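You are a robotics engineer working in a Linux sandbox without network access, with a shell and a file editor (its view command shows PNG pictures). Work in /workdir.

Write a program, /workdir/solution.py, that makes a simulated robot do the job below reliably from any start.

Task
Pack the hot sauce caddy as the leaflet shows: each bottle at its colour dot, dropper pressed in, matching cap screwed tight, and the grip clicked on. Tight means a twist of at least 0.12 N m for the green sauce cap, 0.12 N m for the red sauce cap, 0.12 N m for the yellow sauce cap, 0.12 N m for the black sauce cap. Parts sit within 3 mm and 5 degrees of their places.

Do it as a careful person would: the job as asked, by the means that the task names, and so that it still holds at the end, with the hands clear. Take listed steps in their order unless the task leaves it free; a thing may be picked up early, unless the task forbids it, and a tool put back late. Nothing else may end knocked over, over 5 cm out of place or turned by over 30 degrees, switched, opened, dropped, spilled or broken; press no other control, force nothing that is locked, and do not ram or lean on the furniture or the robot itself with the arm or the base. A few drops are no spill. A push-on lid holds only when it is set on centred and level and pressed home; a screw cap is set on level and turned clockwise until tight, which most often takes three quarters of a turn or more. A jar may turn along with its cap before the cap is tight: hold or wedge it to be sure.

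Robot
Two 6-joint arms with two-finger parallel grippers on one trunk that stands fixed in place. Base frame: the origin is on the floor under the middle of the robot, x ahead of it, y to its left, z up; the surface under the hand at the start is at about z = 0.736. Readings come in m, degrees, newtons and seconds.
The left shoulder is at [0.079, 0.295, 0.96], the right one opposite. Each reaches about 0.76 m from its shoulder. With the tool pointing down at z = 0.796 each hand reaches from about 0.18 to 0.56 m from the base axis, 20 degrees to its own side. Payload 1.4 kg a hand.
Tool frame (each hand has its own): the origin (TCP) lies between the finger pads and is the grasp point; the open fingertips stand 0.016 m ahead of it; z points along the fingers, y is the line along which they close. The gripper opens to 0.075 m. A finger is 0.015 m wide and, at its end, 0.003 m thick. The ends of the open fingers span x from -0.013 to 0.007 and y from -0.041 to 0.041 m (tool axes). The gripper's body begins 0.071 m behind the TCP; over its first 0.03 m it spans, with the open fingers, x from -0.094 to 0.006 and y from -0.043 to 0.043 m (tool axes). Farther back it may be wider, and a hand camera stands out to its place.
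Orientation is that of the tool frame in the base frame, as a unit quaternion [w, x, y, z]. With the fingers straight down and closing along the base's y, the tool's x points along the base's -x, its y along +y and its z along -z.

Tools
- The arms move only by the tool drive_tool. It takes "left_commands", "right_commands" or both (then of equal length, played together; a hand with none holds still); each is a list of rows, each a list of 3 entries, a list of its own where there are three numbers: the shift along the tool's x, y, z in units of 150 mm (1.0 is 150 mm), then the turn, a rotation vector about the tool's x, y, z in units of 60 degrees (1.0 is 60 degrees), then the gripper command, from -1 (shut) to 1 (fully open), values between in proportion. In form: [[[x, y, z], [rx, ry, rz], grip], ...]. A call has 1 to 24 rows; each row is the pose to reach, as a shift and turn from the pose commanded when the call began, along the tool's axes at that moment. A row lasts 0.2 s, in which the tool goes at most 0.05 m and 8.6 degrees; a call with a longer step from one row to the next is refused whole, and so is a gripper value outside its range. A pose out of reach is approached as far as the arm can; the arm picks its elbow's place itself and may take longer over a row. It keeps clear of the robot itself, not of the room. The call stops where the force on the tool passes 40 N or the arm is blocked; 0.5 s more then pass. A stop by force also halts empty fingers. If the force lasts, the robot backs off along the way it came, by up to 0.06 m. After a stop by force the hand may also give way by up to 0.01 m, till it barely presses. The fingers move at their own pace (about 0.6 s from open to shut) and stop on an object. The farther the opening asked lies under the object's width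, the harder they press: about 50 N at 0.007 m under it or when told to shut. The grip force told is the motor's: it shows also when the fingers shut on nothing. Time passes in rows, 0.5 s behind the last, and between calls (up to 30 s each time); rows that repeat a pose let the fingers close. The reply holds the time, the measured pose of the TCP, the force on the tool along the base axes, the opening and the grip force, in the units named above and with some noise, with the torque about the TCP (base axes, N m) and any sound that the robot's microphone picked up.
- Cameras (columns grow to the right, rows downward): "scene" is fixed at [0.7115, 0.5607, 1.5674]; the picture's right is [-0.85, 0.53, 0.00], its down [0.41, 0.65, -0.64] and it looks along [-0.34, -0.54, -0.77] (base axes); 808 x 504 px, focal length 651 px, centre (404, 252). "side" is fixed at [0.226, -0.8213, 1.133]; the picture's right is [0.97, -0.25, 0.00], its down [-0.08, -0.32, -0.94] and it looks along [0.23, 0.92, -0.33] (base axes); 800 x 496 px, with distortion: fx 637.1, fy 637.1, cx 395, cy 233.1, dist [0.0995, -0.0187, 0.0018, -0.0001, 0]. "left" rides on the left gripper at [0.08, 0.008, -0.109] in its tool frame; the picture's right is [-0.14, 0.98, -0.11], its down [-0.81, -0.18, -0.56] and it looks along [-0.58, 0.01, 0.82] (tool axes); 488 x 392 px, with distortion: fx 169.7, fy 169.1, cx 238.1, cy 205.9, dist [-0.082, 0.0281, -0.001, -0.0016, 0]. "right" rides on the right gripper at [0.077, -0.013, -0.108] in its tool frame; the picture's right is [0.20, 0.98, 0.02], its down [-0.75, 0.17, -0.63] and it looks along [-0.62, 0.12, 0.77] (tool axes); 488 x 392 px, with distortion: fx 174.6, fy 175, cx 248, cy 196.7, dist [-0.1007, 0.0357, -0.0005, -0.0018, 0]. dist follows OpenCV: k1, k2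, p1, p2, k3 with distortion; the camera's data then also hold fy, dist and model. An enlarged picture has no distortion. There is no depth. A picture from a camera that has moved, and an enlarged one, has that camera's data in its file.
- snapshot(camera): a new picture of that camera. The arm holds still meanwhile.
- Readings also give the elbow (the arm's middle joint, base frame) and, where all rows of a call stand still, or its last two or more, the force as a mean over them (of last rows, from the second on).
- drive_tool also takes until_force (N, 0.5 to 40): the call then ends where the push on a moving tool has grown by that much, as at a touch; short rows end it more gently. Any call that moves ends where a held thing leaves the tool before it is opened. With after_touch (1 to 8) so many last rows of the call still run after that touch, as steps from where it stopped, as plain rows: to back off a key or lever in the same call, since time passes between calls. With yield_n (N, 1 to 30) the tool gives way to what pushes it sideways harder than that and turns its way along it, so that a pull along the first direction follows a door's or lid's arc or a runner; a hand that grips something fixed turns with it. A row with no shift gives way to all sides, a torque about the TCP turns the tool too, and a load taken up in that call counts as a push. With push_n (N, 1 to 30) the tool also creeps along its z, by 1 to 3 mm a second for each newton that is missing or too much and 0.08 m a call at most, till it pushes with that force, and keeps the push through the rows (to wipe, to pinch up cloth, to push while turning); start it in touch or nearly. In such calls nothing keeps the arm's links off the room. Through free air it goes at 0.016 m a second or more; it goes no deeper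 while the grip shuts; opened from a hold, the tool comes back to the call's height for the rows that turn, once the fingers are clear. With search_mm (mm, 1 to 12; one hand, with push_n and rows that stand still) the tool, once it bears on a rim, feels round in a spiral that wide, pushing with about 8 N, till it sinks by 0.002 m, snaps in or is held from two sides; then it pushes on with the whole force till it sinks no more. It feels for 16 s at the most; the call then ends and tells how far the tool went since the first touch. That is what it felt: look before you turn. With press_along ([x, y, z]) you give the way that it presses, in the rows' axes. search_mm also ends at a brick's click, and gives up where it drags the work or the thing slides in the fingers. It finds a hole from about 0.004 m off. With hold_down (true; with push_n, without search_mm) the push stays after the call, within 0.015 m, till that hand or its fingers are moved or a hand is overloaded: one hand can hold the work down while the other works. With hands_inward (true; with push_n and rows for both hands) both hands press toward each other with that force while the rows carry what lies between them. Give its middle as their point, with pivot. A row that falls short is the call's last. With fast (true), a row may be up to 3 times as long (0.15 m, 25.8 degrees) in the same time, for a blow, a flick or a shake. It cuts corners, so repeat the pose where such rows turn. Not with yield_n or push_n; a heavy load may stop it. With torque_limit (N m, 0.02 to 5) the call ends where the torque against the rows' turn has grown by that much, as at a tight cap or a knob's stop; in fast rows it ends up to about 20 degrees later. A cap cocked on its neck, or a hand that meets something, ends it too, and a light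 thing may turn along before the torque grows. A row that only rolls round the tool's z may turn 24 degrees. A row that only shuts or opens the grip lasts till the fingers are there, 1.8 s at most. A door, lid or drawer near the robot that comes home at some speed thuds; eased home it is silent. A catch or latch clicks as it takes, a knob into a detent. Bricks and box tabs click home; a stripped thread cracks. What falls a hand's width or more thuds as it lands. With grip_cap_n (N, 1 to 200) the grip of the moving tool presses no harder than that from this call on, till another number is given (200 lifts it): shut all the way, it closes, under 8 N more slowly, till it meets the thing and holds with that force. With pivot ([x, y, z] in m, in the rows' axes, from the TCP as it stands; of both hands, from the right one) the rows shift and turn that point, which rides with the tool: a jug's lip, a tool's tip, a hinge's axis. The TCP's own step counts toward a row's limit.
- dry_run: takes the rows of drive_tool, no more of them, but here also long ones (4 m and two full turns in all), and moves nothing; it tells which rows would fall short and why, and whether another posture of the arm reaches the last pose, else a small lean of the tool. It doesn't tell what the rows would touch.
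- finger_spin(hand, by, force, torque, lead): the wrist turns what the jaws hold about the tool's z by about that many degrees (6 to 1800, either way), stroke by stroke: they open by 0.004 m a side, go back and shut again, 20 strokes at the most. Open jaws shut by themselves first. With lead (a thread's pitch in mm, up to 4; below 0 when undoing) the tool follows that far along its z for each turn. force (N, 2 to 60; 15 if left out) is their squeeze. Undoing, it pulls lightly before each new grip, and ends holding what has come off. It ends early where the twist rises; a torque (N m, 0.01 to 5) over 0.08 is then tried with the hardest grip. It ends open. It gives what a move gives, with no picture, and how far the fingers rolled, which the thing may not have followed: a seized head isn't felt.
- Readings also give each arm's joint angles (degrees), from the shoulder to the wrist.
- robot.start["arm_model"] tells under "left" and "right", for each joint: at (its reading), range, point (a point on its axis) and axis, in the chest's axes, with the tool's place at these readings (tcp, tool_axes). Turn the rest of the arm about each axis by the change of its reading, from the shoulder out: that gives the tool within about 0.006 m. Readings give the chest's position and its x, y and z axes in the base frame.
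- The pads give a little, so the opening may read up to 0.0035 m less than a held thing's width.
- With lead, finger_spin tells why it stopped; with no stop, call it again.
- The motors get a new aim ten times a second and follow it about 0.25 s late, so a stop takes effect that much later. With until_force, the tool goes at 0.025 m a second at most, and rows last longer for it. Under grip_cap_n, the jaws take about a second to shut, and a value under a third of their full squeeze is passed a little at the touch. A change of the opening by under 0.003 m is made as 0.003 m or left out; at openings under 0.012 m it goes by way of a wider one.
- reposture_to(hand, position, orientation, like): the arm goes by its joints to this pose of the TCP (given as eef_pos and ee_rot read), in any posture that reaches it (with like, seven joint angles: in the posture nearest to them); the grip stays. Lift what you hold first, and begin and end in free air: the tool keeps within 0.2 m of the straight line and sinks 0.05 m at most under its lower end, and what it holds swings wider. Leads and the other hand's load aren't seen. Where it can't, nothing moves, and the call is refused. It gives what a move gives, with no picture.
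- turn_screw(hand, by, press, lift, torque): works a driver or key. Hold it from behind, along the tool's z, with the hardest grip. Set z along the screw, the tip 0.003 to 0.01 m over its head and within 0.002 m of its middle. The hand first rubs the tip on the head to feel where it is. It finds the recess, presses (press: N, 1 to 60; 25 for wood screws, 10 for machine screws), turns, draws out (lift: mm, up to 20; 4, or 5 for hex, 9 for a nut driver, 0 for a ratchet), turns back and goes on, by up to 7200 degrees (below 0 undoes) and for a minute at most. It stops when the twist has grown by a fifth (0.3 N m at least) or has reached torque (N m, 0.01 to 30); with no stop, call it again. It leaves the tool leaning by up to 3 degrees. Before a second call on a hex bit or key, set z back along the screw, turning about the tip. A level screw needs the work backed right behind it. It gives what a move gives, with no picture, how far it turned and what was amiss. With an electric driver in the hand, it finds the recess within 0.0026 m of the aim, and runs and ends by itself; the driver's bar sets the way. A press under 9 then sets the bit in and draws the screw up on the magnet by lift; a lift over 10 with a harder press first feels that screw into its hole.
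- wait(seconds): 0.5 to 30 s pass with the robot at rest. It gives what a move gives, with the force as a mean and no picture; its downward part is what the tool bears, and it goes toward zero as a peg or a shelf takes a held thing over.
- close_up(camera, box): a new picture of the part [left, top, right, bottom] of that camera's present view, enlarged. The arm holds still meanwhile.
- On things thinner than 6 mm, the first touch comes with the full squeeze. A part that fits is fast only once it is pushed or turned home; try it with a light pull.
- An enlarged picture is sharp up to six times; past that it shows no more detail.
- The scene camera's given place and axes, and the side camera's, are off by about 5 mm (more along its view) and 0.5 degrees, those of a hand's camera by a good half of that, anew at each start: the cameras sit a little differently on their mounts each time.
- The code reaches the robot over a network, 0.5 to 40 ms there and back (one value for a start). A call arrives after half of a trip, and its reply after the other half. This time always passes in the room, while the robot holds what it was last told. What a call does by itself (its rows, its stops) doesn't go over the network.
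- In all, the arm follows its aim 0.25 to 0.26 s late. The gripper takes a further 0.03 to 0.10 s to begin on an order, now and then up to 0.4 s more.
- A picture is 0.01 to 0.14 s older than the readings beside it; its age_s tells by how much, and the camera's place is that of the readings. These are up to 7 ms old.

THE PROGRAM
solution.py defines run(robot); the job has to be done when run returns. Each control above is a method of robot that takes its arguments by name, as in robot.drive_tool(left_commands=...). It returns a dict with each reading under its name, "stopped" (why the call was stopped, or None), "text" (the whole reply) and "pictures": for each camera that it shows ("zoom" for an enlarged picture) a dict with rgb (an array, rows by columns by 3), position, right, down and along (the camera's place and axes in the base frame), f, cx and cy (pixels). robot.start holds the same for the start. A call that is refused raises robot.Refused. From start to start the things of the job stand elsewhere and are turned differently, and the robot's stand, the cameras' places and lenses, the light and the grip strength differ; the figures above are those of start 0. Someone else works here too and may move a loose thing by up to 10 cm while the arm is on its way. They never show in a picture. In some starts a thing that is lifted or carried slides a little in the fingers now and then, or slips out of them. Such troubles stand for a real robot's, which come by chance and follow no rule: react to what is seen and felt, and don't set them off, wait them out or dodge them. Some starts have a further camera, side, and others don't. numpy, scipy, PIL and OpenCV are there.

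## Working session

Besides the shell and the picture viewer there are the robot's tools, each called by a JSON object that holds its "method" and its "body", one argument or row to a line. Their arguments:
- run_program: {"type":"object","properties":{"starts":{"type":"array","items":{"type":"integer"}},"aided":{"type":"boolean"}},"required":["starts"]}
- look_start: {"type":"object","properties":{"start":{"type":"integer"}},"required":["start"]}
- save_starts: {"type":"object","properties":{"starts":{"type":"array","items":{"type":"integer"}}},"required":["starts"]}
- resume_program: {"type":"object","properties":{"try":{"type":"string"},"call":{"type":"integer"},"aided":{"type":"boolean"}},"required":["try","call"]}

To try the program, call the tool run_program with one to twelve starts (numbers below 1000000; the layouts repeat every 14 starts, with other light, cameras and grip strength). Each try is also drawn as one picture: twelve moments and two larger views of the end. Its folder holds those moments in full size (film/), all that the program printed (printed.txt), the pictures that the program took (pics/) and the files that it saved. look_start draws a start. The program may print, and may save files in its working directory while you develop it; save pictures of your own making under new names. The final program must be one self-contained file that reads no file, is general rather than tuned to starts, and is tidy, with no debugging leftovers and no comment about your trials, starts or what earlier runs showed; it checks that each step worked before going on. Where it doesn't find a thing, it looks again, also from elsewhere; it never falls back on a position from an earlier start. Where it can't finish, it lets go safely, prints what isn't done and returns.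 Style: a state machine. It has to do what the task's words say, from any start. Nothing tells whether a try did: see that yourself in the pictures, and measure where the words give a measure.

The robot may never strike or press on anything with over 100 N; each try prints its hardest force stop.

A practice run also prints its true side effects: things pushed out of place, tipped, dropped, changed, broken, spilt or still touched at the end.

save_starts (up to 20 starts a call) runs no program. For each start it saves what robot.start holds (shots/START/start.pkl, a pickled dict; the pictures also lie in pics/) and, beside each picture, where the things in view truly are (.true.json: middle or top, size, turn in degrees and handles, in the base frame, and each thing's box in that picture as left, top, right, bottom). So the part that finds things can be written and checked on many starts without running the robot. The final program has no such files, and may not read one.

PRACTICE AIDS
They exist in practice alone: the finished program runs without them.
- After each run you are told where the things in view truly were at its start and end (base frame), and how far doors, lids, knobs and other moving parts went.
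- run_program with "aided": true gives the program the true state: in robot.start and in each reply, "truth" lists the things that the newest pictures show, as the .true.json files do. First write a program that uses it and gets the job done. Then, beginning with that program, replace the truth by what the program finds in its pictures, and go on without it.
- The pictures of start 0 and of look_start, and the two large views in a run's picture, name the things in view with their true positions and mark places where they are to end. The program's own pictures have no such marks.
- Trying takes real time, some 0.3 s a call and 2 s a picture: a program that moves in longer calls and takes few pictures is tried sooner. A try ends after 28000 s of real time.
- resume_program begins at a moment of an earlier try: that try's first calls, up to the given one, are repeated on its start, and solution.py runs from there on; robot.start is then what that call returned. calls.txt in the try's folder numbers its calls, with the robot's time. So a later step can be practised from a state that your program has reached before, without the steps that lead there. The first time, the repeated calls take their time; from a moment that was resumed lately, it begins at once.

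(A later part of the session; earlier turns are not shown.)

```bash
cd /workdir && cat src/20_vision.py
```

```text
# ---------------------------------------------------------------- estimation

class Frame:
    """An uncertain pose in a parent frame; the estimator holds six errors for it."""

    def __init__(self, estimator, parent=None, T=np.eye(4), sigma=np.zeros(6)):
        self.estimator, self.slots = estimator, estimator.add(self, 6)
        self.place(parent, T, sigma)

    def place(self, parent, T, sigma):
        self.parent, self.T = parent, np.array(T)
        self.estimator.reset(self.slots, sigma)

    def loosen(self, sigma):
        self.estimator.P[self.slots, self.slots] += np.diag(np.square(sigma))

    def local(self):
        x = self.estimator.x[self.slots]
        return pose(to_matrix(x[3:]) @ self.T[:3, :3], self.T[:3, 3] + x[:3]) if x.any() else self.T

    def world(self):
        return self.parent.world() @ self.local() if self.parent else self.local()

    def absorb(self):
        self.T = self.local()

    def twist(self):
        """How the frame moves in the world (about the world's origin) with each error."""
        M = self.parent.twist() if self.parent else np.zeros((6, len(self.estimator.x)))
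        R = self.parent.world()[:3, :3] if self.parent else np.eye(3)
        own = np.kron(np.eye(2), R)
        own[:3, 3:] = cross_matrix(self.world()[:3, 3]) @ R
        M[:, self.slots] += own
        return M


def spread(xy, z, tilt, yaw):
    """A frame's six standard deviations, from mm and degrees."""
    return np.array([xy * MM, xy * MM, z * MM, tilt * DEG, tilt * DEG, yaw * DEG])


class Estimator:
    """A Kalman filter over the errors of all frames and the kit's size.

    x is the estimate being tried; it is drawn toward the kept one, whose covariance is P.
    """

    def __init__(self):
        self.x, self.kept, self.P = np.zeros(1), np.zeros(1), np.array([[0.06 ** 2]])
        self.size, self.members = 1.0, []

    @property
    def scale(self):
        return self.size * np.exp(self.x[0])

    def add(self, member, count):
        self.members.append(member)
        self.restore((np.pad(self.x, (0, count)), np.pad(self.P, (0, count))))
        return slice(len(self.x) - count, len(self.x))

    def reset(self, slots, sigma):
        self.fade(slots, 0, sigma)

    def fade(self, slots, keep, sigma):
        self.P[slots, :] *= keep
        self.P[:, slots] *= keep
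        self.P[slots, slots] += np.diag(np.square(sigma)) * (1 - keep ** 2)

    def solve(self, H, g):
        """One Gauss-Newton step on measurements with information H and pull g."""
        used = np.flatnonzero(np.diag(H) > 1e-6)
        H = H[np.ix_(used, used)]
        damping = inv(np.eye(len(used)) + H @ self.P[np.ix_(used, used)])
        pull = damping @ (g[used] + H @ (self.x - self.kept)[used])
        self.x = self.kept + self.P[:, used] @ pull
        self.surprise, self.gain = pull @ (self.x - self.kept)[used], (damping @ H, used)

    def outcome(self):
        """The state that the last step has led to."""
        gain, used = self.gain
        P = self.P - self.P[:, used] @ gain @ self.P[used]
        return self.x, (P + P.T) / 2

    def state(self):
        return self.kept, self.P

    def restore(self, state):
        self.kept, self.P = state
        self.x = self.kept

    def commit(self):
        for member in self.members:
            member.absorb()
        self.size = self.scale
        self.restore((np.zeros(len(self.x)), self.P))


class Body:
    """A shape in a frame."""

    def __init__(self, shape, frame, offset=np.eye(4)):
        self.shape, self.frame, self.offset = shape, frame, offset

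    @property
    def scale(self):
        return self.frame.estimator.scale if self.shape.scaled else 1.0

    @property
    def pose(self):
        return self.frame.world() @ self.offset

    @property
    def sized(self):
        return self.pose * [self.scale, self.scale, self.scale, 1]

    @property
    def centre(self):
        return apply(self.sized, [self.shape.centre])[0]

    @property
    def radius(self):
        return self.shape.radius * self.scale

    def hides(self, points, eye, grow):
        hidden = np.zeros(len(points), bool)
        sized = self.sized
        centre = apply(sized, [self.shape.centre])[0]
        near = norm(np.cross(unit(points - eye), centre - eye)) < self.radius + 2 * abs(grow)
        if near.any():
            local = apply(inv(sized), np.vstack([points[near], eye]))
            hidden[near] = self.shape.hides(local[:-1], local[-1], grow)
        return hidden


# ---------------------------------------------------------------- pictures

def camera_pose(picture):
    u, _, vt = np.linalg.svd(np.column_stack([picture["right"], picture["down"], picture["along"]]))
    return pose(u @ vt, picture["position"])


# For each tint, the mean and the spread of log(red/green), log(green/blue) and log(brightness).
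TINTS = {"green": ((-0.28, 0.8, 4.65), (0.2, 0.32, 0.5)), "red": ((1.08, 0.25, 4.6), (0.3, 0.45, 0.55)),
         "yellow": ((0.28, 1.3, 5.15), (0.16, 0.45, 0.4)), "black": ((0.2, 0.17, 4.1), (0.22, 0.24, 0.4)),
         "white": ((0.04, 0.07, 5.35), (0.1, 0.11, 0.42)), "dark wood": ((0.38, 0.36, 4.5), (0.15, 0.22, 0.38)),
         "pale wood": ((0.2, 0.38, 5.1), (0.14, 0.2, 0.45))}


def likeness(rgb, tint):
    """How much colours look like a tint, from 0 to 1."""
    mean, sigma = np.float32(TINTS[tint])
    ratios = np.log(np.float32(rgb) + 15) @ np.float32([[1, 0, 0.5], [-1, 1, 0.5], [0, -1, 0]])
    return np.exp(-0.5 * np.sum(((ratios - mean) / sigma) ** 2, -1))


class View:
    """A picture without distortion, and the frame of the camera that took it."""

    BINS = 12

    def __init__(self, picture, frame):
        self.frame, self.rgb, self.f = frame, np.ascontiguousarray(picture["rgb"]), picture["f"]
        self.centre = np.array([picture["cx"], picture["cy"]]) - 0.5
        if picture.get("dist") is not None:
            K = np.array([[self.f, 0, self.centre[0]], [0, self.f, self.centre[1]], [0, 0, 1]])
            lens = K.copy()
            lens[1, 1] = picture["fy"]
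            self.rgb = cv2.undistort(self.rgb, lens, np.array(picture["dist"], float), None, K)
        self.size = np.array(self.rgb.shape[1::-1])
        self._ridges, self._tints = {}, {}

    @cached_property
    def tone(self):
        return cv2.GaussianBlur(22 * np.sqrt(self.rgb.astype(np.float32) + 12), (0, 0), 0.8)

    @property
    def eye(self):
        return self.frame.world()[:3, 3]

    def project(self, points, T=None):
        """Pixels and depths of world points."""
        local = apply(inv(self.frame.world() if T is None else T), points)
        depth = np.maximum(local[..., 2], 1e-3)
        return self.f * local[..., :2] / depth[..., None] + self.centre, depth

    def inside(self, pixels, margin=3):
        return ((pixels >= margin) & (pixels < self.size - 1 - margin)).all(-1)

    def shows(self, pixels):
        """Whether each of a grid of pixels is on the picture, of which a wide view may leave parts blank."""
        return cv2.remap(self.rgb, pixels, None, cv2.INTER_NEAREST).max(-1) > 6

    def steps(self, pixels, normals, reach):
        """Offsets and strengths of the sharp changes of colour along each normal."""
        k = np.arange(-reach - 4, reach + 5)
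        across = np.array([-2.0, 0, 2.0])[:, None, None, None] * (normals[:, ::-1] * [1, -1])[:, None]
        grid = (pixels[:, None] + k[:, None] * normals[:, None] + across).astype(np.float32)
        colours = cv2.remap(self.tone, grid.reshape(-1, len(k), 2), None, cv2.INTER_LINEAR,
                            borderMode=cv2.BORDER_REPLICATE).reshape(3, -1, len(k), 3).mean(0)
        slope = norm(colours[:, 2:] - colours[:, :-2]) / 2
        before, here, after = slope[:, 2:-4], slope[:, 3:-3], slope[:, 4:-2]
        strength = here - np.minimum(slope[:, :-6], slope[:, 6:])
        strength[(here < before) | (here <= after)] = 0
        fraction = (after - before) / np.maximum(2 * (2 * here - before - after), 1e-6)
        return k[4:-4] + np.clip(fraction, -0.5, 0.5), strength

    @staticmethod
    def shrunken(picture, shrink):
        return cv2.resize(picture, None, fx=1 / shrink, fy=1 / shrink, interpolation=cv2.INTER_AREA)

    def ridges(self, shrink):
        """For each direction, how much every pixel of a shrunken picture is an edge across it, in percent."""
        if shrink not in self._ridges:
            even = odd = 0
            for channel in cv2.split(self.shrunken(self.tone, shrink)):
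                gx, gy = (cv2.Scharr(channel, cv2.CV_32F, *d, scale=1 / 32) for d in ((1, 0), (0, 1)))
                even, odd = even + gx * gx - gy * gy, odd + 2 * gx * gy
            power = np.hypot(even, odd) + 1e-6
            maps = self._ridges[shrink] = np.zeros((self.BINS, *np.add(power.shape, 2)), np.int8)
            for layer, a in zip(maps, np.arange(self.BINS) * 2 * np.pi / self.BINS):
                agreement = (even * np.float32(np.cos(a)) + odd * np.float32(np.sin(a))) / power
                response = np.clip(300 * agreement - 180, 0, 100) * power / (power + 40)
                layer[1:-1, 1:-1] = cv2.GaussianBlur(response, (0, 0), 0.7) - cv2.blur(response, (13, 13)) * 0.7
        return self._ridges[shrink]

    def tinted(self, shrink, tint):
        """How much every pixel of a shrunken picture has a tint, in percent."""
        self._tints = {key: kept for key, kept in self._tints.items() if key[1] == tint}
        if (shrink, tint) not in self._tints:
            strips = np.array_split(self.shrunken(self.rgb, shrink), 16)
            self._tints[shrink, tint] = np.pad(np.vstack([np.int8(100 * likeness(s, tint)) for s in strips]), 1)[None]
        return self._tints[shrink, tint]

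    def sample(self, maps, shrink, points, layers, shifts):
        """The mean of shrunken maps over each set of world points, under each shift of the points."""
        T, (height, width) = self.frame.world(), maps.shape[1:]
        lens = np.diag([self.f / shrink, self.f / shrink, 1])
        lens[2, :2] = (self.centre + 0.5) / shrink + 1
        points, shifts = (np.float32(np.moveaxis(p @ T[:3, :3] @ lens, -1, 0)).copy() for p in (points - T[:3, 3], shifts))
        means = np.zeros((points.shape[1], shifts.shape[1]), np.float32)
        starts = np.broadcast_to(np.int32(layers * height * width), points.shape[1:])
        count = 40000 // (points.shape[2] * shifts.shape[1]) + 1
        for first in range(0, len(means), count):
            some = slice(first, first + count)
            x, y, depth = points[:, some, :, None] + shifts[:, None, None]
            depth = np.maximum(depth, 1e-3)
            cells = np.int32((x / depth).clip(0, width - 1)) + width * np.int32((y / depth).clip(0, height - 1))
            means[some] = maps.take(cells + starts[some, :, None]).sum(1, np.int16)
        return means / (100 * points.shape[2])

    def edge_score(self, pixels, normals, shifts, shrink):
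        """The mean edge response of an outline under each shift, in shrunken pixels."""
        maps = self.ridges(shrink)
        bins = np.round(heading(normals) / np.pi * self.BINS).astype(int) % self.BINS
        cells = np.round((pixels + 0.5) / shrink + 0.5).astype(np.int32)
        x = np.clip(cells[:, 0] + shifts[:, :1], 0, maps.shape[2] - 1)
        y = np.clip(cells[:, 1] + shifts[:, 1:], 0, maps.shape[1] - 1)
        return maps[bins, y, x].mean(1) / 100


class Trace:
    """The edges of one body that one view should show, and the changes of colour near them."""

    def __init__(self, view, body, blockers=(), margin=3):
        self.view, self.body = view, body
        eye, sized = view.eye, body.sized
        local_eye = apply(inv(sized), [eye])[0]
        points, tangents = body.shape.edges(local_eye)
        ids = np.flatnonzero(~body.shape.hides(points, local_eye, -0.12 * MM))
        whole = max(len(ids), 1)
        world = apply(sized, points)
        pixels, depth = view.project(world)
        run = view.project(world + 1e-4 * tangents @ sized[:3, :3].T)[0] - pixels
        self.length = norm(run) * depth / (1e-4 * view.f)
        ids = ids[view.inside(pixels[ids], margin) & (depth[ids] > 0.02) & (self.length[ids] > 0.15)]
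        for other in blockers:
            if other is not body and len(ids):
                ids = ids[~other.hides(world[ids] + 3 * MM * unit(eye - world[ids]), eye, 0.7 * MM)]
        self.ids, self.share = ids, len(ids) / whole
        self.points, self.pixels, self.depth = points[ids], pixels[ids], depth[ids]
        self.normals = unit(run[ids, ::-1] * [1, -1])

    def search(self, reach):
        self.offsets, strength = self.view.steps(self.pixels, self.normals, reach)
        self.quality = np.where(strength > 1.2, strength / (np.abs(strength) + 7), 0)

    def motion(self):
        """How the estimator's errors move (six rows) and grow (one row) the body before the camera."""
        M = np.pad(self.body.frame.twist() - self.view.frame.twist(), ((0, 1), (0, 0)))
        M[6, 0] = self.body.shape.scaled
        return M

    def flow(self):
        """The points' pixels and depths now, and how the pixels change with each row of the motion."""
        T, sized = self.view.frame.world(), self.body.sized
        world = apply(sized, self.points)
        pixels, depth = self.view.project(world, T)
        pull = self.view.f * T[:3, :2].T - (pixels - self.view.centre)[:, :, None] * T[:3, 2]
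        pull /= depth[:, None, None]
        growth = pull @ (world - sized[:3, 3])[:, :, None]
        return pixels, depth, np.concatenate([pull, np.cross(world[:, None], pull), growth], -1)

    def equations(self, width):
        """Information and pull of the likeliest edges; merit tells how much of the outline is borne out."""
        pixels, depth, flow = self.flow()
        gaps = self.offsets - ((pixels - self.pixels) * self.normals).sum(1)[:, None]
        likelihood = self.quality * np.exp(-0.5 * (gaps / width) ** 2)
        best = np.arange(len(gaps)), likelihood.argmax(1)
        self.merit = np.mean(np.minimum(likelihood[best] / 0.35, 1)) - 0.12 * (1 - self.share)
        weight = likelihood[best] / (0.5 ** 2 + (0.35 * MM * self.view.f / depth) ** 2) * min(1, 60 / len(gaps))
        J, M = np.einsum("ij,ijk->ik", self.normals, flow), self.motion()
        return M.T @ (J.T * weight @ J) @ M, M.T @ (J.T @ (weight * gaps[best]))

    def guesses(self, count=3):
        """The likeliest errors of the estimate, found by sliding the outline, and their coarseness in pixels."""
        estimator, M = self.body.frame.estimator, self.motion()
        values, vectors = np.linalg.eigh(M @ estimator.P @ M.T)
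        roots, vectors = np.sqrt(values[values > 1e-13]), vectors[:, values > 1e-13]
        few = slice(None, None, len(self.ids) // 130 + 1)
        pixels, normals, flow = self.pixels[few], self.normals[few], self.flow()[2][few] @ (vectors * roots)
        drift = flow.mean(0)
        undo = np.linalg.pinv(drift)
        in_place = np.eye(len(roots)) - undo @ drift
        warp = np.sqrt(np.mean(np.sum((np.einsum("ij,ijk->ik", normals, flow) @ in_place) ** 2, 1)))
        reach, extent = 3.5 * norm(drift), norm(np.ptp(pixels, axis=0))
        if reach.max() < 3 and warp < 1:
            return []
        shrink = max(1, round(min(max(reach.max() / 22, warp / 2.5, extent / 160), extent / 30)))
        xs, ys = (np.arange(-n, n + 1) for n in np.minimum(reach / shrink + 1, 45).astype(int))
        shifts = np.stack(np.meshgrid(xs, ys), -1).reshape(-1, 2).astype(np.int32)
        distance = np.sum(shifts @ inv(drift @ drift.T / shrink ** 2 + 0.3 * np.eye(2)) * shifts, 1)
        shifts, distance = shifts[distance < 14], distance[distance < 14]
        draws = int(np.clip(14 * (warp / shrink) ** 2, 1, 70))
        samples = np.random.default_rng(0).normal(size=(draws, len(roots))) @ in_place
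        samples[0] = 0
        scores = np.array([self.view.edge_score(pixels + flow @ z, normals, shifts, shrink)
                           - 0.002 * (z @ z + distance) for z in samples])
        best, found = scores.max(0), []
        top, undo = best.max(), drift.T @ inv(drift @ drift.T + 0.1 * shrink ** 2 * np.eye(2))
        while len(found) < count and best.max() >= min(0.65 * top, top):
            k = best.argmax()
            z = samples[scores[:, k].argmax()] + undo @ shifts[k] * shrink
            found.append((estimator.kept + estimator.P @ M.T @ (vectors / roots) @ z, shrink))
            best[norm(shifts - shifts[k]) < 3] = -9
        return found


class Camera:
    """One of the robot's cameras, and the frame that tells where it truly is."""

    def __init__(self, robot, name, frame):
        self.robot, self.name, self.frame = robot, name, frame
        picture = robot.start["pictures"][name]
        self.size = np.array(picture["rgb"].shape[1::-1])
        self.f, self.centre = picture["f"], np.array([picture["cx"], picture["cy"]])
        self.bulge = picture["dist"][:2] if picture.get("dist") is not None else (0, 0)

    def pixels(self, local):
        """Where points in the camera's axes show in its plain picture."""
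        flat = local[..., :2] / np.maximum(local[..., 2:], 1e-6)
        r2 = np.minimum(np.sum(flat ** 2, -1), 3)[..., None]
        return self.f * flat * (1 + self.bulge[0] * r2 + self.bulge[1] * r2 ** 2) + self.centre

    def box_around(self, points, pad=0.0):
        """The part of the camera's view that holds the points, or None."""
        local = apply(inv(self.frame.world()), points)
        local = local[local[:, 2] > 0.3 * norm(local)]
        if not len(local):
            return None
        pixels = self.pixels(local)
        per_metre = self.f / local[:, 2].mean()
        low = np.clip(pixels.min(0) - pad * per_metre, 0, self.size)
        high = np.clip(pixels.max(0) + pad * per_metre, 0, self.size)
        if (high - low).min() < 6:
            return None
        span = self.size * np.clip(((high - low) / self.size).max(), max(1 / 6, per_metre / 4500), 1)
        low = np.clip((low + high - span) / 2, 0, self.size - span)
        return [int(v) for v in (*low, *(low + span))]

    def shoot(self, box):
        return View(self.robot.close_up(camera=self.name, box=box)["pictures"]["zoom"], self.frame)

    def panorama(self, points):
        """One wide view of the points, joined from enlarged pictures; None if the camera sees few of them."""
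        tiles, local = 2 if self.f > 0.5 * self.size[0] else 4, apply(inv(self.frame.world()), points)
        span, pixels = self.size / (0.9 * tiles + 0.1), self.pixels(local)
        local = local[((pixels > 0) & (pixels < self.size)).all(1)]
        if len(local) < 20:
            return None
        views = [self.shoot([int(v) for v in (*low, *(low + span))])
                 for low in itertools.product(*np.linspace(0, self.size - span, tiles).T)
                 if ((pixels > low) & (pixels < low + span)).all(1).any()]
        f = self.f * self.size[0] / span[0]
        flat = f * local[:, :2] / local[:, 2:]
        low, size = flat.min(0) - 20, np.ptp(flat, axis=0).astype(int) + 40
        rgb = np.zeros((*size[::-1], 3), np.uint8)
        for view in views:
            M = np.column_stack([np.eye(2) * f / view.f, -view.centre * f / view.f - low])
            cv2.warpAffine(view.rgb, M, size.tolist(), rgb, cv2.INTER_LINEAR, cv2.BORDER_TRANSPARENT)
        return View({"rgb": rgb, "f": f, "cx": 0.5 - low[0], "cy": 0.5 - low[1]}, self.frame)
```

```bash
cd /workdir && cat src/50_station.py src/55_search.py
```

```text
# ---------------------------------------------------------------- the robot and what it knows of the table

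GOOD_FIT = 0.64


class Station:
    """The arms, the cameras and the estimate of where everything is."""

    def __init__(self, robot):
        self.robot, self.estimator = robot, Estimator()
        self.arms = [Arm(self, side) for side in ("left", "right")]
        self.cameras = {arm.side: Camera(robot, arm.side, arm.mount) for arm in self.arms}
        for name, picture in robot.start["pictures"].items():
            if name not in self.cameras:
                frame = Frame(self.estimator, None, camera_pose(picture), spread(7, 7, 0.5, 0.5))
                self.cameras[name] = Camera(robot, name, frame)
        self.table = Frame(self.estimator, None, pose(p=(0, 0, 0.738)), spread(0, 9, 0, 0))
        self.parts, self.sounds, self.spots = [], [], []
        self.caddy = self.add(CADDY)
        self.bottles = [self.add(BOTTLE, colour, self.caddy) for colour in COLOURS]
        self.tall, self.low = self.add(TALL_DIVIDER, base=self.caddy), self.add(LOW_DIVIDER, base=self.caddy)
        self.grip = self.add(GRIP, base=self.tall)
        self.caps = [self.add(CAP, bottle.colour, bottle) for bottle in self.bottles]
        self.boards, self.leaflet = [self.add(PARTS_BOARD), self.add(BOARD)], self.add(LEAFLET)
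        self.droppers = [self.add(DROPPER, base=bottle) for bottle in self.bottles]

    def add(self, kind, colour=None, base=None):
        self.parts.append(Part(kind, Frame(self.estimator, self.table), colour, base))
        return self.parts[-1]

    @property
    def scale(self):
        return self.estimator.scale

    @property
    def level(self):
        return self.table.world()[2, 3]

    def call(self, control, **arguments):
        reply = getattr(self.robot, control)(**arguments)
        for arm in self.arms:
            arm.read(reply)
        self.sounds += [str(reply["heard"])] if reply.get("heard") else []
        return reply

    def partner(self, arm):
        return self.arms[arm is self.arms[0]]

    def fixed_cameras(self):
        return [camera for camera in self.cameras.values() if not camera.frame.parent]

    def workspace(self, step):
        """A grid on the part of the table that the hands can reach."""
        return corners(np.arange(0.23, 0.75 + step / 2, step), np.arange(-0.58, 0.65 + step / 2, step), (self.level,))

    def known(self):
        return [part for part in self.parts if part.known]

    def blockers(self):
        return self.known() + [body for arm in self.arms for body in (*arm.fingers, arm.palm, arm.wrist, arm)]

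    def attach(self, part, parent, sigma, T=None):
        """From now on the part moves with a parent frame."""
        part.frame.place(parent, inv(parent.world()) @ (part.pose if T is None else T), sigma)

    def fit(self, body, views, coarse, blockers):
        """Pulls the estimate being tried to the edges in the views; gives their traces."""
        stages = [(2 * coarse + 3, (1.5 * coarse + 1, coarse + 0.5))] if coarse else []
        for reach, widths in stages + [(4, (1.8, 1.3, 1.3))]:
            traces = [t for t in (Trace(view, body, blockers) for view in views) if len(t.ids) >= 16]
            for trace in traces:
                trace.search(reach)
            for width in widths if traces else ():
                self.estimator.solve(*map(sum, zip(*(trace.equations(width) for trace in traces))))
        return traces

    def match(self, body, view, blockers):
        """The merit of the best fit of a body in one view, and the state that it leads to."""
        estimator, best = self.estimator, (0, None)
        trace = Trace(view, body, blockers)
        for guess, coarse in [(estimator.kept, 1)] + trace.guesses() if len(trace.ids) >= 16 else ():
            estimator.x = guess
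            for fitted in self.fit(body, [view], coarse, blockers):
                merit = fitted.merit - 0.003 * estimator.surprise
                if merit > best[0]:
                    best = merit, estimator.outcome()
        estimator.x = estimator.kept
        return best

    def consensus(self, body, views, blockers):
        """The worth of a body's best fit to several views together, the views that agree, and the estimate."""
        traces = [t for t in (Trace(view, body, blockers) for view in views) if len(t.ids) >= 24 and t.share > 0.22]
        views = [t.view for t in sorted(traces, key=lambda t: -t.share)]
        estimator, start, best = self.estimator, self.estimator.state(), (0, [], None)
        for lead in range(len(views)):
            merits, agreeing = [], []
            for view in views[lead:] + views[:lead]:
                merit, state = self.match(body, view, blockers)
                merits.append(merit)
                if merit >= GOOD_FIT:
                    estimator.restore(state)
                    agreeing.append(view)
                elif not agreeing:
                    break
            worth = np.maximum(np.subtract(merits, 0.5), 0).sum()
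            if agreeing and worth > best[0]:
                best = worth, agreeing, estimator.x
            estimator.restore(start)
            if min(merits) > GOOD_FIT + 0.1:
                break
        return best

    def locate(self, body, views, least=1, others=(), blockers=None):
        """Fits a body to the views that bear it out, if there are enough, and tells how many do.

        Unless it fits very well, other poses are tried for it too, and taken if they fit clearly better.
        """
        blockers, estimator, frame = self.blockers() if blockers is None else blockers, self.estimator, body.frame
        worth, agreeing, x = self.consensus(body, views, blockers)
        if len(others) and (len(agreeing) < 2 or worth < 0.39 * len(agreeing)):
            kept, worth = frame.T, 1.12 * worth
            for T in others:
                frame.T = inv(frame.parent.world()) @ T
                rival = self.consensus(body, views, blockers)
                if rival[0] > worth:
                    debug("  rival %.2f > %.2f" % (rival[0], worth))  # DEV
                    kept, (worth, agreeing, x) = frame.T, rival
            frame.T = kept
        first = [t for t in (Trace(view, body, blockers) for view in views) if len(t.ids) >= 24 and t.share > 0.22]  # DEV
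        traces = []
        if len(agreeing) >= least:
            estimator.x = x
            traces = self.fit(body, agreeing, 0, blockers)
        debug_fit(self, body, first, traces)  # DEV
        estimator.restore(estimator.outcome() if traces else estimator.state())
        estimator.commit()
        return len(traces)

    def hidden(self, points, eye, body=None, grow=0.0):
        """Whether something that is known, other than a body, lies between each point and the eye."""
        return np.any([other.hides(points, eye, grow) for other in self.blockers() if other is not body], 0)

    def colours(self, points, views, body=None):
        """The colours that the views show at the points."""
        found = [np.zeros((0, 3))]
        for view in views:
            pixels = view.project(points)[0]
            x, y = pixels[view.inside(pixels) & ~self.hidden(points, view.eye, body)].round().astype(int).T
            found.append(view.rgb[y, x])
        return np.vstack(found)

    def doubt(self, body, camera):
        """The standard deviation of a body's place as a camera would see it."""
        M = body.frame.twist() - camera.frame.twist()
        M = M[:3] - cross_matrix(body.centre) @ M[3:]
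        M = cross_matrix(unit(body.centre - camera.frame.world()[:3, 3])) @ M
        return np.sqrt(np.linalg.eigvalsh(M @ self.estimator.P @ M.T)[-1])

    def photograph(self, body, taken, cameras=None):
        """Close views of a body from every camera that can see it; views already taken are used again."""
        outline = apply(body.sized, body.shape.vertices)
        points = apply(body.sized, body.kind.cloud[::len(body.kind.cloud) // 40 + 1])
        views = []
        for camera in cameras or self.cameras.values():
            eye, pad = camera.frame.world()[:3, 3], 3 * self.doubt(body, camera) + 6 * MM
            box = camera.box_around(outline, pad)
            if box is None or self.hidden(points, eye, body).mean() > 0.85:
                continue
            wanted = camera.f * camera.size[0] / (box[2] - box[0])
            fitting = [view for view in taken if view.frame is camera.frame and view.f > 0.7 * wanted
                       and view.inside(view.project(outline)[0], pad * view.f / norm(body.centre - eye)).all()]
            views.append(fitting[0] if fitting else camera.shoot(box))
        taken += views
        return views

    def look(self, *bodies):
        """Locates bodies near where they are thought to be; tells for each how many cameras saw it."""
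        taken = []
        return [self.locate(body, self.photograph(body, taken), others=self.slips(body)) for body in bodies]

    def slips(self, part):
        """The poses to which a part may have slid if it is held."""
        if part.frame.parent not in self.arms:
            return []
        pinch = part.frame.parent.world() @ pose(p=PAD)
        turns = np.array([-22, -13, -6, 6, 13, 22] if not part.kind.small else [-14, 14]) * DEG
        return [*(pinch @ pose(rot(1, turns)) @ inv(pinch) @ part.pose), shifted(part.pose, -7 * MM * UP)]

    def calibrate_mount(self, arm):
        """Finds where a hand's camera truly sits from how it sees the fingers."""
        camera = self.cameras[arm.side]
        outline = Body(fingers_outline(arm.gap / MM), arm)
        view = camera.shoot(camera.box_around(apply(outline.pose, outline.shape.points), 0.012))
        return self.locate(outline, [view], blockers=())


# ---------------------------------------------------------------- searching

class Search:
    """Looks for things all over the table, in one wide view from each camera. The arms hold still meanwhile."""

    def __init__(self, station):
        self.station, self.refuted = station, []
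        points = np.vstack([station.workspace(0.04) + height * UP for height in (0, 0.16)])
        self.views = [view for view in (camera.panorama(points) for camera in station.cameras.values()) if view]

    def score(self, part, poses, shifts, grain, views, outline=True):
        """How much the views look like the part at each sized pose under each shift."""
        kind, total, middles = part.kind, 0, apply(poses, [part.shape.centre])[:, 0]
        for view in views:
            shrink = max(1, round(0.45 * grain * view.f / np.median(norm(middles - view.eye))))
            tints = view.tinted(shrink, part.colour or kind.tint)
            score = view.sample(tints, shrink, apply(poses, kind.core), 0, shifts)
            if outline:
                toward = unit(np.einsum("ij,ijk->ik", view.eye - middles, poses[:, :3, :3]))
                angles = np.round(np.array([heading(toward), np.arcsin(toward[:, 2])]).T / (10 * DEG)).astype(int)
                points, tangents = np.swapaxes([part.shape.sketch(*a) for a in angles.tolist()], 0, 1)
                points, ahead = apply(poses, points), apply(poses, points + MM * tangents)
                across = heading(view.project(ahead)[0] - view.project(points)[0]) / np.pi + 0.5
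                layers = np.round(across * view.BINS) % view.BINS
                edges = view.sample(view.ridges(shrink), shrink, points, layers, shifts)
                score = np.sqrt(np.clip(score, 0.02, 0.5) * 2) * (edges + 0.03)
            total = total + score
        return total / (len(views) + 0.5)

    @staticmethod
    def variants(part, rests):
        """The sized poses in which a part can rest over the origin, at every yaw that looks different."""
        kind, scale, poses = part.kind, part.scale, []
        for R in rests:
            T = kind.resting(R, scale, kind.shape.centre) * [scale, scale, scale, 1]
            span = 2 * np.pi / (len(kind.turns) if abs(R[2, 2]) > 0.99 else 1)
            reach = norm(apply(T, kind.shape.vertices)[:, :2]).max()
            poses += list(pose(rot(2, np.linspace(0, span, int(0.7 * span * reach / kind.grain) + 1, False))) @ T)
        return np.array([T for T in poses if kind is not LEAFLET or T[0, 0] > 0.5])

    def best(self, part, poses, shifts, grain, views, count=1):
        """The best scores among shifted poses, with the poses; none of them close to a better one."""
        scores, found = self.score(part, poses, shifts, grain, views), []
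        poses, scores = shifted(poses, shifts[scores.argmax(1)]), scores.max(1)
        middles = apply(poses, [part.shape.centre])[:, 0]
        while len(found) < count and scores.max() > -np.inf:
            k = scores.argmax()
            found.append((scores[k], poses[k]))
            scores[norm(middles - middles[k]) < 3 * grain + 0.005] = -np.inf
        return found

    def refine(self, part, T, views):
        """The best score near a sized pose, and the best pose; for a small part, one for each way it can rest."""
        kind, middle, steps = part.kind, apply(T, [part.shape.centre]), np.arange(-2, 3)
        if kind.small:
            views = [view for view in views if view.inside(view.project(middle)[0])[0]
                     and not self.station.hidden(middle, view.eye)[0]] or views
            shifts = corners(2 * steps, 2 * steps, np.arange(6) * 2.5) * MM + [*middle[0, :2], self.station.level]
            scores, poses = zip(*(self.best(part, shifted(self.variants(part, [R]), shifts[0]), shifts - shifts[0],
                                            kind.grain, views)[0] for R in kind.rests))
            return max(scores[0], 0.9 * max(scores)), poses
        for grain in kind.grain * np.array((0.6,) if kind.grasps else (1, 0.7, 0.45, 0.25)):
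            moves = steps * grain / 2
            yaws = np.add.outer(moves[1:4] / part.radius, (0, np.pi) if kind.round else 0).ravel()
            shifts = corners(moves, moves, moves[1:4] if kind.grasps else (0,))
            score, T = self.best(part, pose(rot(2, yaws), middle) @ shifted(T, -middle), shifts, grain, views)[0]
        return score, [T]

    def candidates(self, part, rests, views):
        """Likely scores and sized poses of a part that rests on the table or on a board."""
        kind, station = part.kind, self.station
        tiles, steps = station.workspace(8 * kind.grain), (np.arange(8) - 3.5) * kind.grain
        shifts = corners(steps, steps, (0,) if kind in GROUNDED else (0, BOARD_TOP * MM * station.scale))
        variants = self.variants(part, rests)
        specks = pose(np.eye(3) * 0.01, tiles + apply(variants[0], kind.core).mean(0) * UP)
        tints = self.score(part, specks, shifts, kind.grain, views, outline=False).max(1)
        poses = shifted(variants, tiles[tints >= 0.15 * tints.max(), None]).reshape(-1, 4, 4)
        rough = [T for _, T in self.best(part, poses, shifts, kind.grain, views, 40) if self.vacant(part, T)]
        return [self.refine(part, T, views) for T in rough[:24 if kind.grasps else 5]]

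    def vacant(self, part, T):
        """Whether a part at a sized pose would stay out of the things that are known."""
        points = apply(T, np.vstack([part.kind.core, [part.shape.centre]]))
        return all(other.shape.distance(apply(inv(other.sized), points)).min() > 0 for other in self.station.known()
                   if other.kind.grasps or part.kind in GROUNDED)

    def outline(self, board):
        """Finds the sides of the board on which bottles and caps stand, as the clearest straight edges round them."""
        station, half = self.station, board.shape.vertices.max(0) * board.scale
        spots = [part.spot() for part in station.bottles + station.caps if part.found]
        spots = [spot for spot in spots if spot[2] > station.level + half[2] / 2]
        if not spots:
            return False
        T = pose(p=(*np.mean(spots, 0)[:2], station.level))
        sides, reach = np.full(4, 0.08), np.arange(50, 240, 1.5) * MM
        for span, count in ((42, 29), (3, 7), (0.8, 5)):
            yaws, scores = np.linspace(-span, span, count) * DEG, np.zeros((count, 4, len(reach)))
            for k, view in itertools.product(range(4), self.views):
                frames = T @ pose(rot(2, yaws + k * np.pi / 2))
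                points = apply(frames, corners(reach, np.linspace(-sides[k - 1], sides[k - 3], 18)[1:-1], half[2:]))
                inner, outer = (np.float32(view.project(points + by * frames[:, None, :3, 0])[0]) for by in (-0.002, 0.002))
                change = np.subtract(*(cv2.remap(view.tone, p, None, cv2.INTER_LINEAR) for p in (inner, outer)))
                seen = view.shows(inner) & view.shows(outer)
                for flags, some in zip(seen, points):
                    flags[flags] = ~station.hidden(some[flags], view.eye, board, 4 * MM)
                change = (change * seen[..., None]).reshape(count, len(reach), -1, 3).mean(2)
                scores[:, k] += np.sqrt(norm(change) + 4) * (reach > apply(inv(frames), spots)[..., :1].max(1))
            best = scores.max(2).sum(1).argmax()
            T, sides = T @ pose(rot(2, yaws[best])), reach[scores[best].argmax(1)]
        station.attach(board, station.table, spread(3, 0, 0, 2), T @ pose(p=(*(sides[:2] - sides[2:]) / 2, 0)))
        board.offset = np.diag([*(sides[:2] + sides[2:]) / (2 * half[:2]), 1, 1])
        return True

    def confirm(self, part, poses):
        """Whether close views bear out a part at one of some sized poses; if so, it is located there."""
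        station = self.station
        T, *others = np.array(poses) / [*[part.scale] * 3, 1]
        sigma = spread(3, 3, 0.15 / part.radius, 0.2 / part.radius)
        if part.kind in GROUNDED:
            T[2, 3], sigma = station.level, spread(3, 0, 0, 2) if station.known() else spread(20, 0, 0, 5)
        station.attach(part, station.table, sigma, T)
        if not part.kind.grasps:
            return True
        colours = station.colours(apply(part.sized, part.kind.core), self.views)
        if part.colour and max(COLOURS, key=lambda colour: likeness(colours, colour).sum()) != part.colour:
            return False
        views = station.photograph(part, [])
        clear = sum(Trace(view, part, station.blockers()).share > 0.55 for view in views)
        return station.locate(part, views, min(clear // 2, 1 + part.kind.small) + 1, others) > 0

    def find(self, part):
        """Finds a part wherever it stands or lies. Until something is known, the cameras don't agree closely."""
        if part.kind is BOARD:
            part.found = self.outline(part)
            return
        groups = [self.views] if self.station.known() else [[view] for view in self.views]
        upright, *others = part.kind.rests
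        for rests in [[upright]] + [others] * (len(others) > 0 and not part.kind.small):
            found = [candidate for views in groups for candidate in self.candidates(part, rests, views)]
            found = [(score, poses) for score, poses in found if score > 0.1 and not any(
                kind is part.kind and norm(place - poses[0][:3, 3]) < 0.01 for kind, place in self.refuted)]
            for score, poses in sorted(found, key=lambda candidate: -candidate[0])[:3]:
                debug("candidate", part, "%.2f" % score, poses[0][:3, 3] / MM)  # DEV
                part.found = self.confirm(part, poses)
                if part.found:
                    return
                if not part.colour:
                    self.refuted.append((part.kind, poses[0][:3, 3]))
```

```bash
cd /workdir && cat src/60_plan.py
```

```text
# ---------------------------------------------------------------- planning

ROOMY, TAKING_GAP, LEAVING_GAP, RETURN_GAP = 0.03, 0.016, 0.008, 0.006
STROKE_STEP = 5 * DEG
BEST_REACH = 0.39  # how far ahead both hands have the most freedom at the height of the caps


def lifted(tools, height):
    """Tool poses moved as nearly upward as goes without moving along the line of closing."""
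    closing = tools[..., :3, 1]
    return shifted(tools, height * unit(UP - closing * closing[..., 2:]))


def longest_run(flags):
    """The indices of the longest unbroken run of true flags in a ring."""
    breaks = np.flatnonzero(~np.r_[False, flags, flags, False])
    k = np.diff(breaks).argmax()
    return np.arange(breaks[k], breaks[k + 1] - 1) % len(flags)


class Planner:
    """Chooses grasps and paths that the arms can reach and that touch nothing."""

    def __init__(self, station, without=None):
        self.station, self.without = station, without

    def obstacles(self, arm, ignore=()):
        """All that is known but for some parts, the arm's load, and what sits on them."""
        spared = [arm.held, self.without, *ignore]
        return [part for part in self.station.known() if part not in spared and not (part.entered and part.base in spared)]

    def clearance(self, points, obstacles, pads=0.0, table=True):
        """For each set of points, the least room between them and the table or an obstacle."""
        room = np.minimum(points[..., 2] - self.station.level * table, 2 * ROOMY)
        for body in obstacles:
            sized = body.sized
            box = apply(sized, body.shape.vertices)
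            low, high = box.min(0) - 1.4 * ROOMY, box.max(0) + 1.4 * ROOMY
            near = np.nonzero((points[..., 1] > low[1]) & (points[..., 1] < high[1]) & (points[..., 2] < high[2]))
            inside = ((points[near] > low) & (points[near] < high)).all(-1)
            near = tuple(index[inside] for index in near)
            for first in range(0, inside.sum(), 20000):
                some = tuple(index[first:first + 20000] for index in near)
                room[some] = np.minimum(room[some], body.shape.distance(apply(inv(sized), points[some])))
        return np.minimum((room - pads).min(-1), ROOMY)

    def rate(self, arm, tools, opening, obstacles, lift, most=60):
        """The cost of having the hand at each pose and raising it from there.

        It is infinite where the hand can't be, and for all but the likeliest poses of each row.
        """
        q = arm.rough_solve(np.stack([tools, lifted(tools, lift)]))
        slack, (_, _, elbow, _, yaw, roll) = arm.slack(q), np.moveaxis(q[0], -1, 0)
        cost = np.tensordot((1.5, 0.7), 0.012 / (np.maximum(slack, 0) + 0.012), 1)
        cost += 0.5 * np.maximum(0.9 - elbow, 0) + 0.4 * (yaw - np.pi / 2) ** 2 + 0.08 * roll ** 2
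        cost[slack.min(0) < 0] = np.inf
        cost[cost.argsort().argsort() >= most] = np.inf
        able = np.isfinite(cost)
        points = arm.hand_cloud(q[:, able], opening)
        pads = np.interp(norm(points[0, :1] - tools[able][:1, None, :3, 3]), (0.02, 0.07), (0, 4 * MM))
        room = self.clearance(points, obstacles, pads).min(0)
        cost[able] += np.where(room > 0, 0.006 / (np.abs(room) + 0.002), np.inf)
        return cost

    def holds(self, arm, part, grasp, poses, gap, lift):
        """For each pose of a part, the cost of the best way to have a grasp on it, and the tool in the part's axes."""
        holds = part.kind.turns @ grasp.tool(part.scale)
        tools, opening = np.asarray(poses)[:, None] @ holds, min(grasp.width * part.scale + gap, WIDEST)
        cost = self.rate(arm, tools, opening, self.obstacles(arm, [part]), lift, 60 // len(poses) + 2)
        lever = np.cross((part.kind.cloud.mean(0) - grasp.point) @ grasp.R, [0, 1, 0])
        cost += (part.kind.weight * tools[..., 2, :3] @ lever / 0.05) ** 2
        return cost.min(1), holds[cost.argmin(1)]

    def transfer(self, part, goals, rise, drop, penalties=0, grasps=None):
        """The arm and grasp that take a part from where it is to the best of some goals, and the cost."""
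        best = SimpleNamespace(cost=np.inf)
        for grasp, arm in itertools.product(sorted(grasps or part.kind.grasps, key=lambda g: g.cost), self.station.arms):
            if grasp.cost + np.min(penalties) >= best.cost:
                break
            (taking,), (hold,) = self.holds(arm, part, grasp, [part.pose], TAKING_GAP, rise)
            if grasp.cost + taking < best.cost:
                cost = grasp.cost + taking + self.holds(arm, part, grasp, goals, LEAVING_GAP, drop)[0] + penalties
                if cost.min() < best.cost:
                    best = SimpleNamespace(cost=cost.min(), arm=arm, hold=hold, width=grasp.width * part.scale,
                                           rise=rise, goal=goals[cost.argmin()])
        return best

    def delivery(self, part):
        """The transfer of a part straight to its seat."""
        rise, drop = (2 * MM, 0.01) if part.entered else (part.kind.rise, part.depth + 0.004)
        capped = any(cap.base is part and cap.tight for cap in self.station.caps)
        return self.transfer(part, [part.seat], rise, drop, grasps=CAPPED_GRASPS if capped else None)

    def room_for(self, part, poses, others):
        """How far a part would be from the other things at each pose."""
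        others = [other for other in others if other is not part]
        return np.concatenate([self.clearance(apply(some, part.kind.cloud * part.scale), others, table=False)
                               for some in np.array_split(poses, len(poses) // 250 + 1)])

    def overhang(self, spots):
        """How far spots lie outside the area that the things on the table span."""
        things = [apply(part.sized, part.shape.vertices) for part in self.station.known() if part.kind is not LEAFLET]
        hull = ConvexHull(np.vstack(things)[:, :2]).equations
        return (spots[:, :2] @ hull[:, :2].T + hull[:, 2]).max(1)

    def berthing(self):
        """The transfer of the caddy to a free place on the table where both hands can work on it."""
        station = self.station
        x, y, yaw = corners(np.arange(-4, 7) / 100, np.arange(-24, 25) / 200, np.arange(-24, 25, 6) * DEG).T
        poses = pose(rot(2, yaw), np.column_stack([x + BEST_REACH, y, 0 * x + station.level]))
        cost = (x / 0.03) ** 2 + (y / 0.08) ** 2 + (yaw / (14 * DEG)) ** 2
        cost += (np.maximum(self.overhang(poses[:, :3, 3]) + 0.03, 0) / 0.01) ** 2
        cost += np.interp(self.room_for(station.caddy, poses, station.known()), (0, 0.004, 0.012, 0.03), (50, 5, 1, 0))
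        chosen = np.argsort(cost)[:30]
        return self.transfer(station.caddy, poses[chosen], 0.018, 0.015, cost[chosen])

    def stops(self, part, shun=()):
        """Poses in which a part can be put aside, upright or as it lies, well away from some parts.

        They are on the bare table or where it or something else has stood.
        """
        station, known, R = self.station, self.station.known(), part.pose[:3, :3]
        turns = list(rot(2, np.arange(1 if part.kind.round else 4) * np.pi / 4))
        turns += list(rot(2, np.arange(12) * np.pi / 6) @ R) if R[2, 2] < 0.8 else []
        resting = np.array([part.kind.resting(turn, part.scale, part.kind.cloud.mean(0)) for turn in turns])
        bare, former = station.workspace(0.035), station.spots + [part.spot()] * (part.frame.parent is station.table)
        stops = []
        for spots, others in ((bare[self.overhang(bare) < -0.02], known), (former, [p for p in known if p.kind.grasps])):
            poses = shifted(resting, np.reshape(spots, (-1, 1, 3))).reshape(-1, 4, 4)
            stops += [T for T in poses[self.room_for(part, poses, others) > 0.012]
                      if all(norm((T[:3, 3] - other.centre)[:2]) > 0.125 for other in shun)]
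        return np.array(sorted(stops, key=lambda T: abs(T[0, 3] - BEST_REACH) + 0.1 * tilt_of(T))[:60])

    def staging(self, part, shun=()):
        """The transfer of a part to a free spot from which it gets to its seat in one or two more."""
        station, stops = self.station, self.stops(part, shun)
        if not len(stops):
            return SimpleNamespace(cost=np.inf)
        costs = np.array([self.holds(arm, part, grasp, [*stops, part.seat], TAKING_GAP, 0.025)[0] + grasp.cost / 2
                          for grasp, arm in itertools.product(part.kind.grasps, station.arms)])
        hops = (costs[:, :-1, None] + costs[:, None]).min(0) + 2
        return self.transfer(part, stops, part.kind.rise, 0.015,
                             np.minimum(hops[:, -1], (hops[:, :-1] + hops[:, -1]).min(1)))

    def strokes(self, arm, cap, ignore):
        """For each grasp on a cap: tool poses clockwise round the origin, the hand's points on the cap when it is
        screwed down, and at which of the poses the hand is free."""
        turns = pose(rot(2, np.arange(0, -2 * np.pi, -STROKE_STEP)))
        places = apply(cap.base.sized, np.outer((SCREWED_DOWN, cap.fitting.height + 3), UP * MM))
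        for grasp in CAP_GRASPS:
            tools = turns @ grasp.tool(cap.scale)
            q = arm.rough_solve(shifted(tools, places[:, None]))
            points, free = arm.hand_cloud(q[0], grasp.width * cap.scale + RETURN_GAP), arm.slack(q).min(0) > 0
            free[free] = self.clearance(points[free], self.obstacles(arm, ignore)) > MM
            yield grasp, tools, points, free

    def screwing(self, cap):
        """How one hand holds a bottle and the other turns its cap, or None."""
        best, bottle = None, cap.base
        width, tops = SHOULDER_GRASPS[0].width * bottle.scale, [part for part in self.station.parts if part.base is bottle]
        holds = np.concatenate([BOTTLE.turns @ grasp.tool(bottle.scale) for grasp in SHOULDER_GRASPS])
        for turner, holder in itertools.permutations(self.station.arms):
            costs = self.rate(holder, bottle.pose @ holds, width + TAKING_GAP, self.obstacles(holder, [bottle]), 0.04)
            strokes = list(self.strokes(turner, cap, tops)) if np.isfinite(costs).any() else ()
            for k in np.argsort(costs)[:min(np.isfinite(costs).sum(), 10)]:
                hand = holder.hand_at(holder.rough_solve(bottle.pose @ holds[k]), width)
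                for grasp, tools, points, free in strokes:
                    free = free.copy()
                    free[free] = self.clearance(points[free], hand) > 6 * MM
                    run = longest_run(free)[:19]
                    cost = costs[k] + 40 / max(len(run) - 1, 1) + 14 * (grasp.slant - 0.24) ** 2
                    if len(run) > 4 and (not best or cost < best.cost):
                        best = SimpleNamespace(cost=cost, arm=holder, hold=holds[k], width=width, turner=turner,
                                               stroke=tools[run], slant=grasp.slant)
        return best

    def vantage(self, arm, points, not_near=()):
        """Joints that keep an arm aside and out of the fixed cameras' sight, with its own camera on the points."""
        station, camera = self.station, self.station.cameras[arm.side]
        x, y, z, yaw, slant, roll = np.random.default_rng(0).uniform(
            (0.2, 0.3, 0.25, -0.8, 0, -0.5), (0.4, 0.53, 0.4, 1.2, 0.9, 1.6), (2500, 6)).T
        q = arm.joints_for(pose(rot(2, yaw * arm.sign) @ DOWN @ rot(1, -slant) @ rot(2, -roll * arm.sign),
                                np.column_stack([x, -y * arm.sign, z + station.level])))
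        q = q[(arm.slack(q) > 2 * DEG) & (q[:, 1] > -18 * DEG) & (np.abs(arm.spine(q)[..., 1]).min(1) > 0.29)]
        mount = arm.mount.local()
        in_tool = apply(inv(arm.predict(q)), points)
        local = apply(inv(mount), in_tool)
        pixels = camera.pixels(local)
        seen = ((pixels > 15) & (pixels < camera.size - 15)).all(-1)
        for body in (*arm.fingers, arm.palm):
            eye, *ends = apply(inv(body.offset), np.vstack([mount[:3, 3], in_tool[seen]]))
            seen[seen] = ~body.shape.hides(np.array(ends), eye, 8 * MM)
        worth = (seen * np.minimum(0.4 / norm(local), 1) ** 2).mean(1)
        for fixed in station.fixed_cameras():
            eye = fixed.frame.world()[:3, 3]
            spine = arm.spine(q) - eye
            aside = np.sum(spine ** 2, -1)[..., None] - (spine @ unit(points - eye).T) ** 2
            worth -= (aside < 0.075 ** 2).any(1).mean(1)
        for eye in not_near:
            worth -= np.exp(-(norm(apply(arm.predict(q), [mount[:3, 3]])[:, 0] - eye) / 0.09) ** 2)
        return q[worth.argmax()]

    def raised(self, arm, q, height, nearer=0.0):
        """Joints that hold the hand higher, and nearer if asked or where the arm's reach ends."""
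        T = lifted(arm.predict(q), height)
        inward = unit((arm.base - T[:3, 3]) * [1, 1, 0])
        options = arm.rough_solve(shifted(T, np.arange(nearer, 0.25, 0.005)[:, None] * inward))
        within_reach = options[:, 2] > min(q[2], arm.LOW[2] + arm.SPARE[2])
        return np.clip(options[np.argmax(within_reach)], arm.LOW + DEG, arm.HIGH - DEG)

    def route(self, arm, goal):
        """Joint waypoints to a goal along which the hand and its load keep clear of everything."""
        other = self.station.partner(arm)
        obstacles = self.obstacles(arm) + other.hand_at(other.q, other.gap)
        ends = np.array([arm.q, goal])
        at_ends = arm.cloud(ends)
        room_at_ends = self.clearance(at_ends, obstacles)
        detours = list(itertools.product((0.03, 0.06, 0.1, 0.15, 0.21), (0, 0.035)))
        starts, stops = ([q] + [self.raised(arm, q, *detour) for detour in detours] for q in ends)
        over = [None, *(np.r_[ends[:, 0].mean(), np.array(q) * DEG, ends[:, 4:].mean(0)]
                        for q in ((0, 80, 80), (-15, 85, 75)))]
        checked = {}

        def shortfall(a, b):
            key = a.tobytes(), b.tobytes()
            if key not in checked:
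                along = arm.cloud(np.linspace(a, b, int(arm.sweep(a, b) / 0.015) + 2))
                away = norm(along[:, None] - at_ends).min(-1)
                needed = np.minimum((room_at_ends - 2 * MM + 0.15 * away).min(1), 0.022)
                checked[key] = max((needed - self.clearance(along, obstacles)).max(), 0)
            return checked[key]

        options = [[q for q in (arm.q, a, middle, b, goal) if q is not None]
                   for middle in over for a in starts for b in stops]
        options.sort(key=lambda way: sum(arm.sweep(a, b) for a, b in zip(way, way[1:])))
        best = np.inf, None
        for way in options:
            legs = sorted(zip(way, way[1:]), key=lambda leg: arm.sweep(*leg))
            if all(shortfall(*leg) < best[0] - MM for leg in legs):
                best = max(shortfall(*leg) for leg in legs), way
        debug("route", arm.side, "short %.1f" % (best[0] / MM), room_at_ends / MM, len(checked))  # DEV
        if best[0] > 0.016:
            raise Trouble(f"the {arm.side} arm has no free way")
        return [b for a, b in zip(best[1], best[1][1:]) if arm.sweep(a, b) > 1e-4]
```

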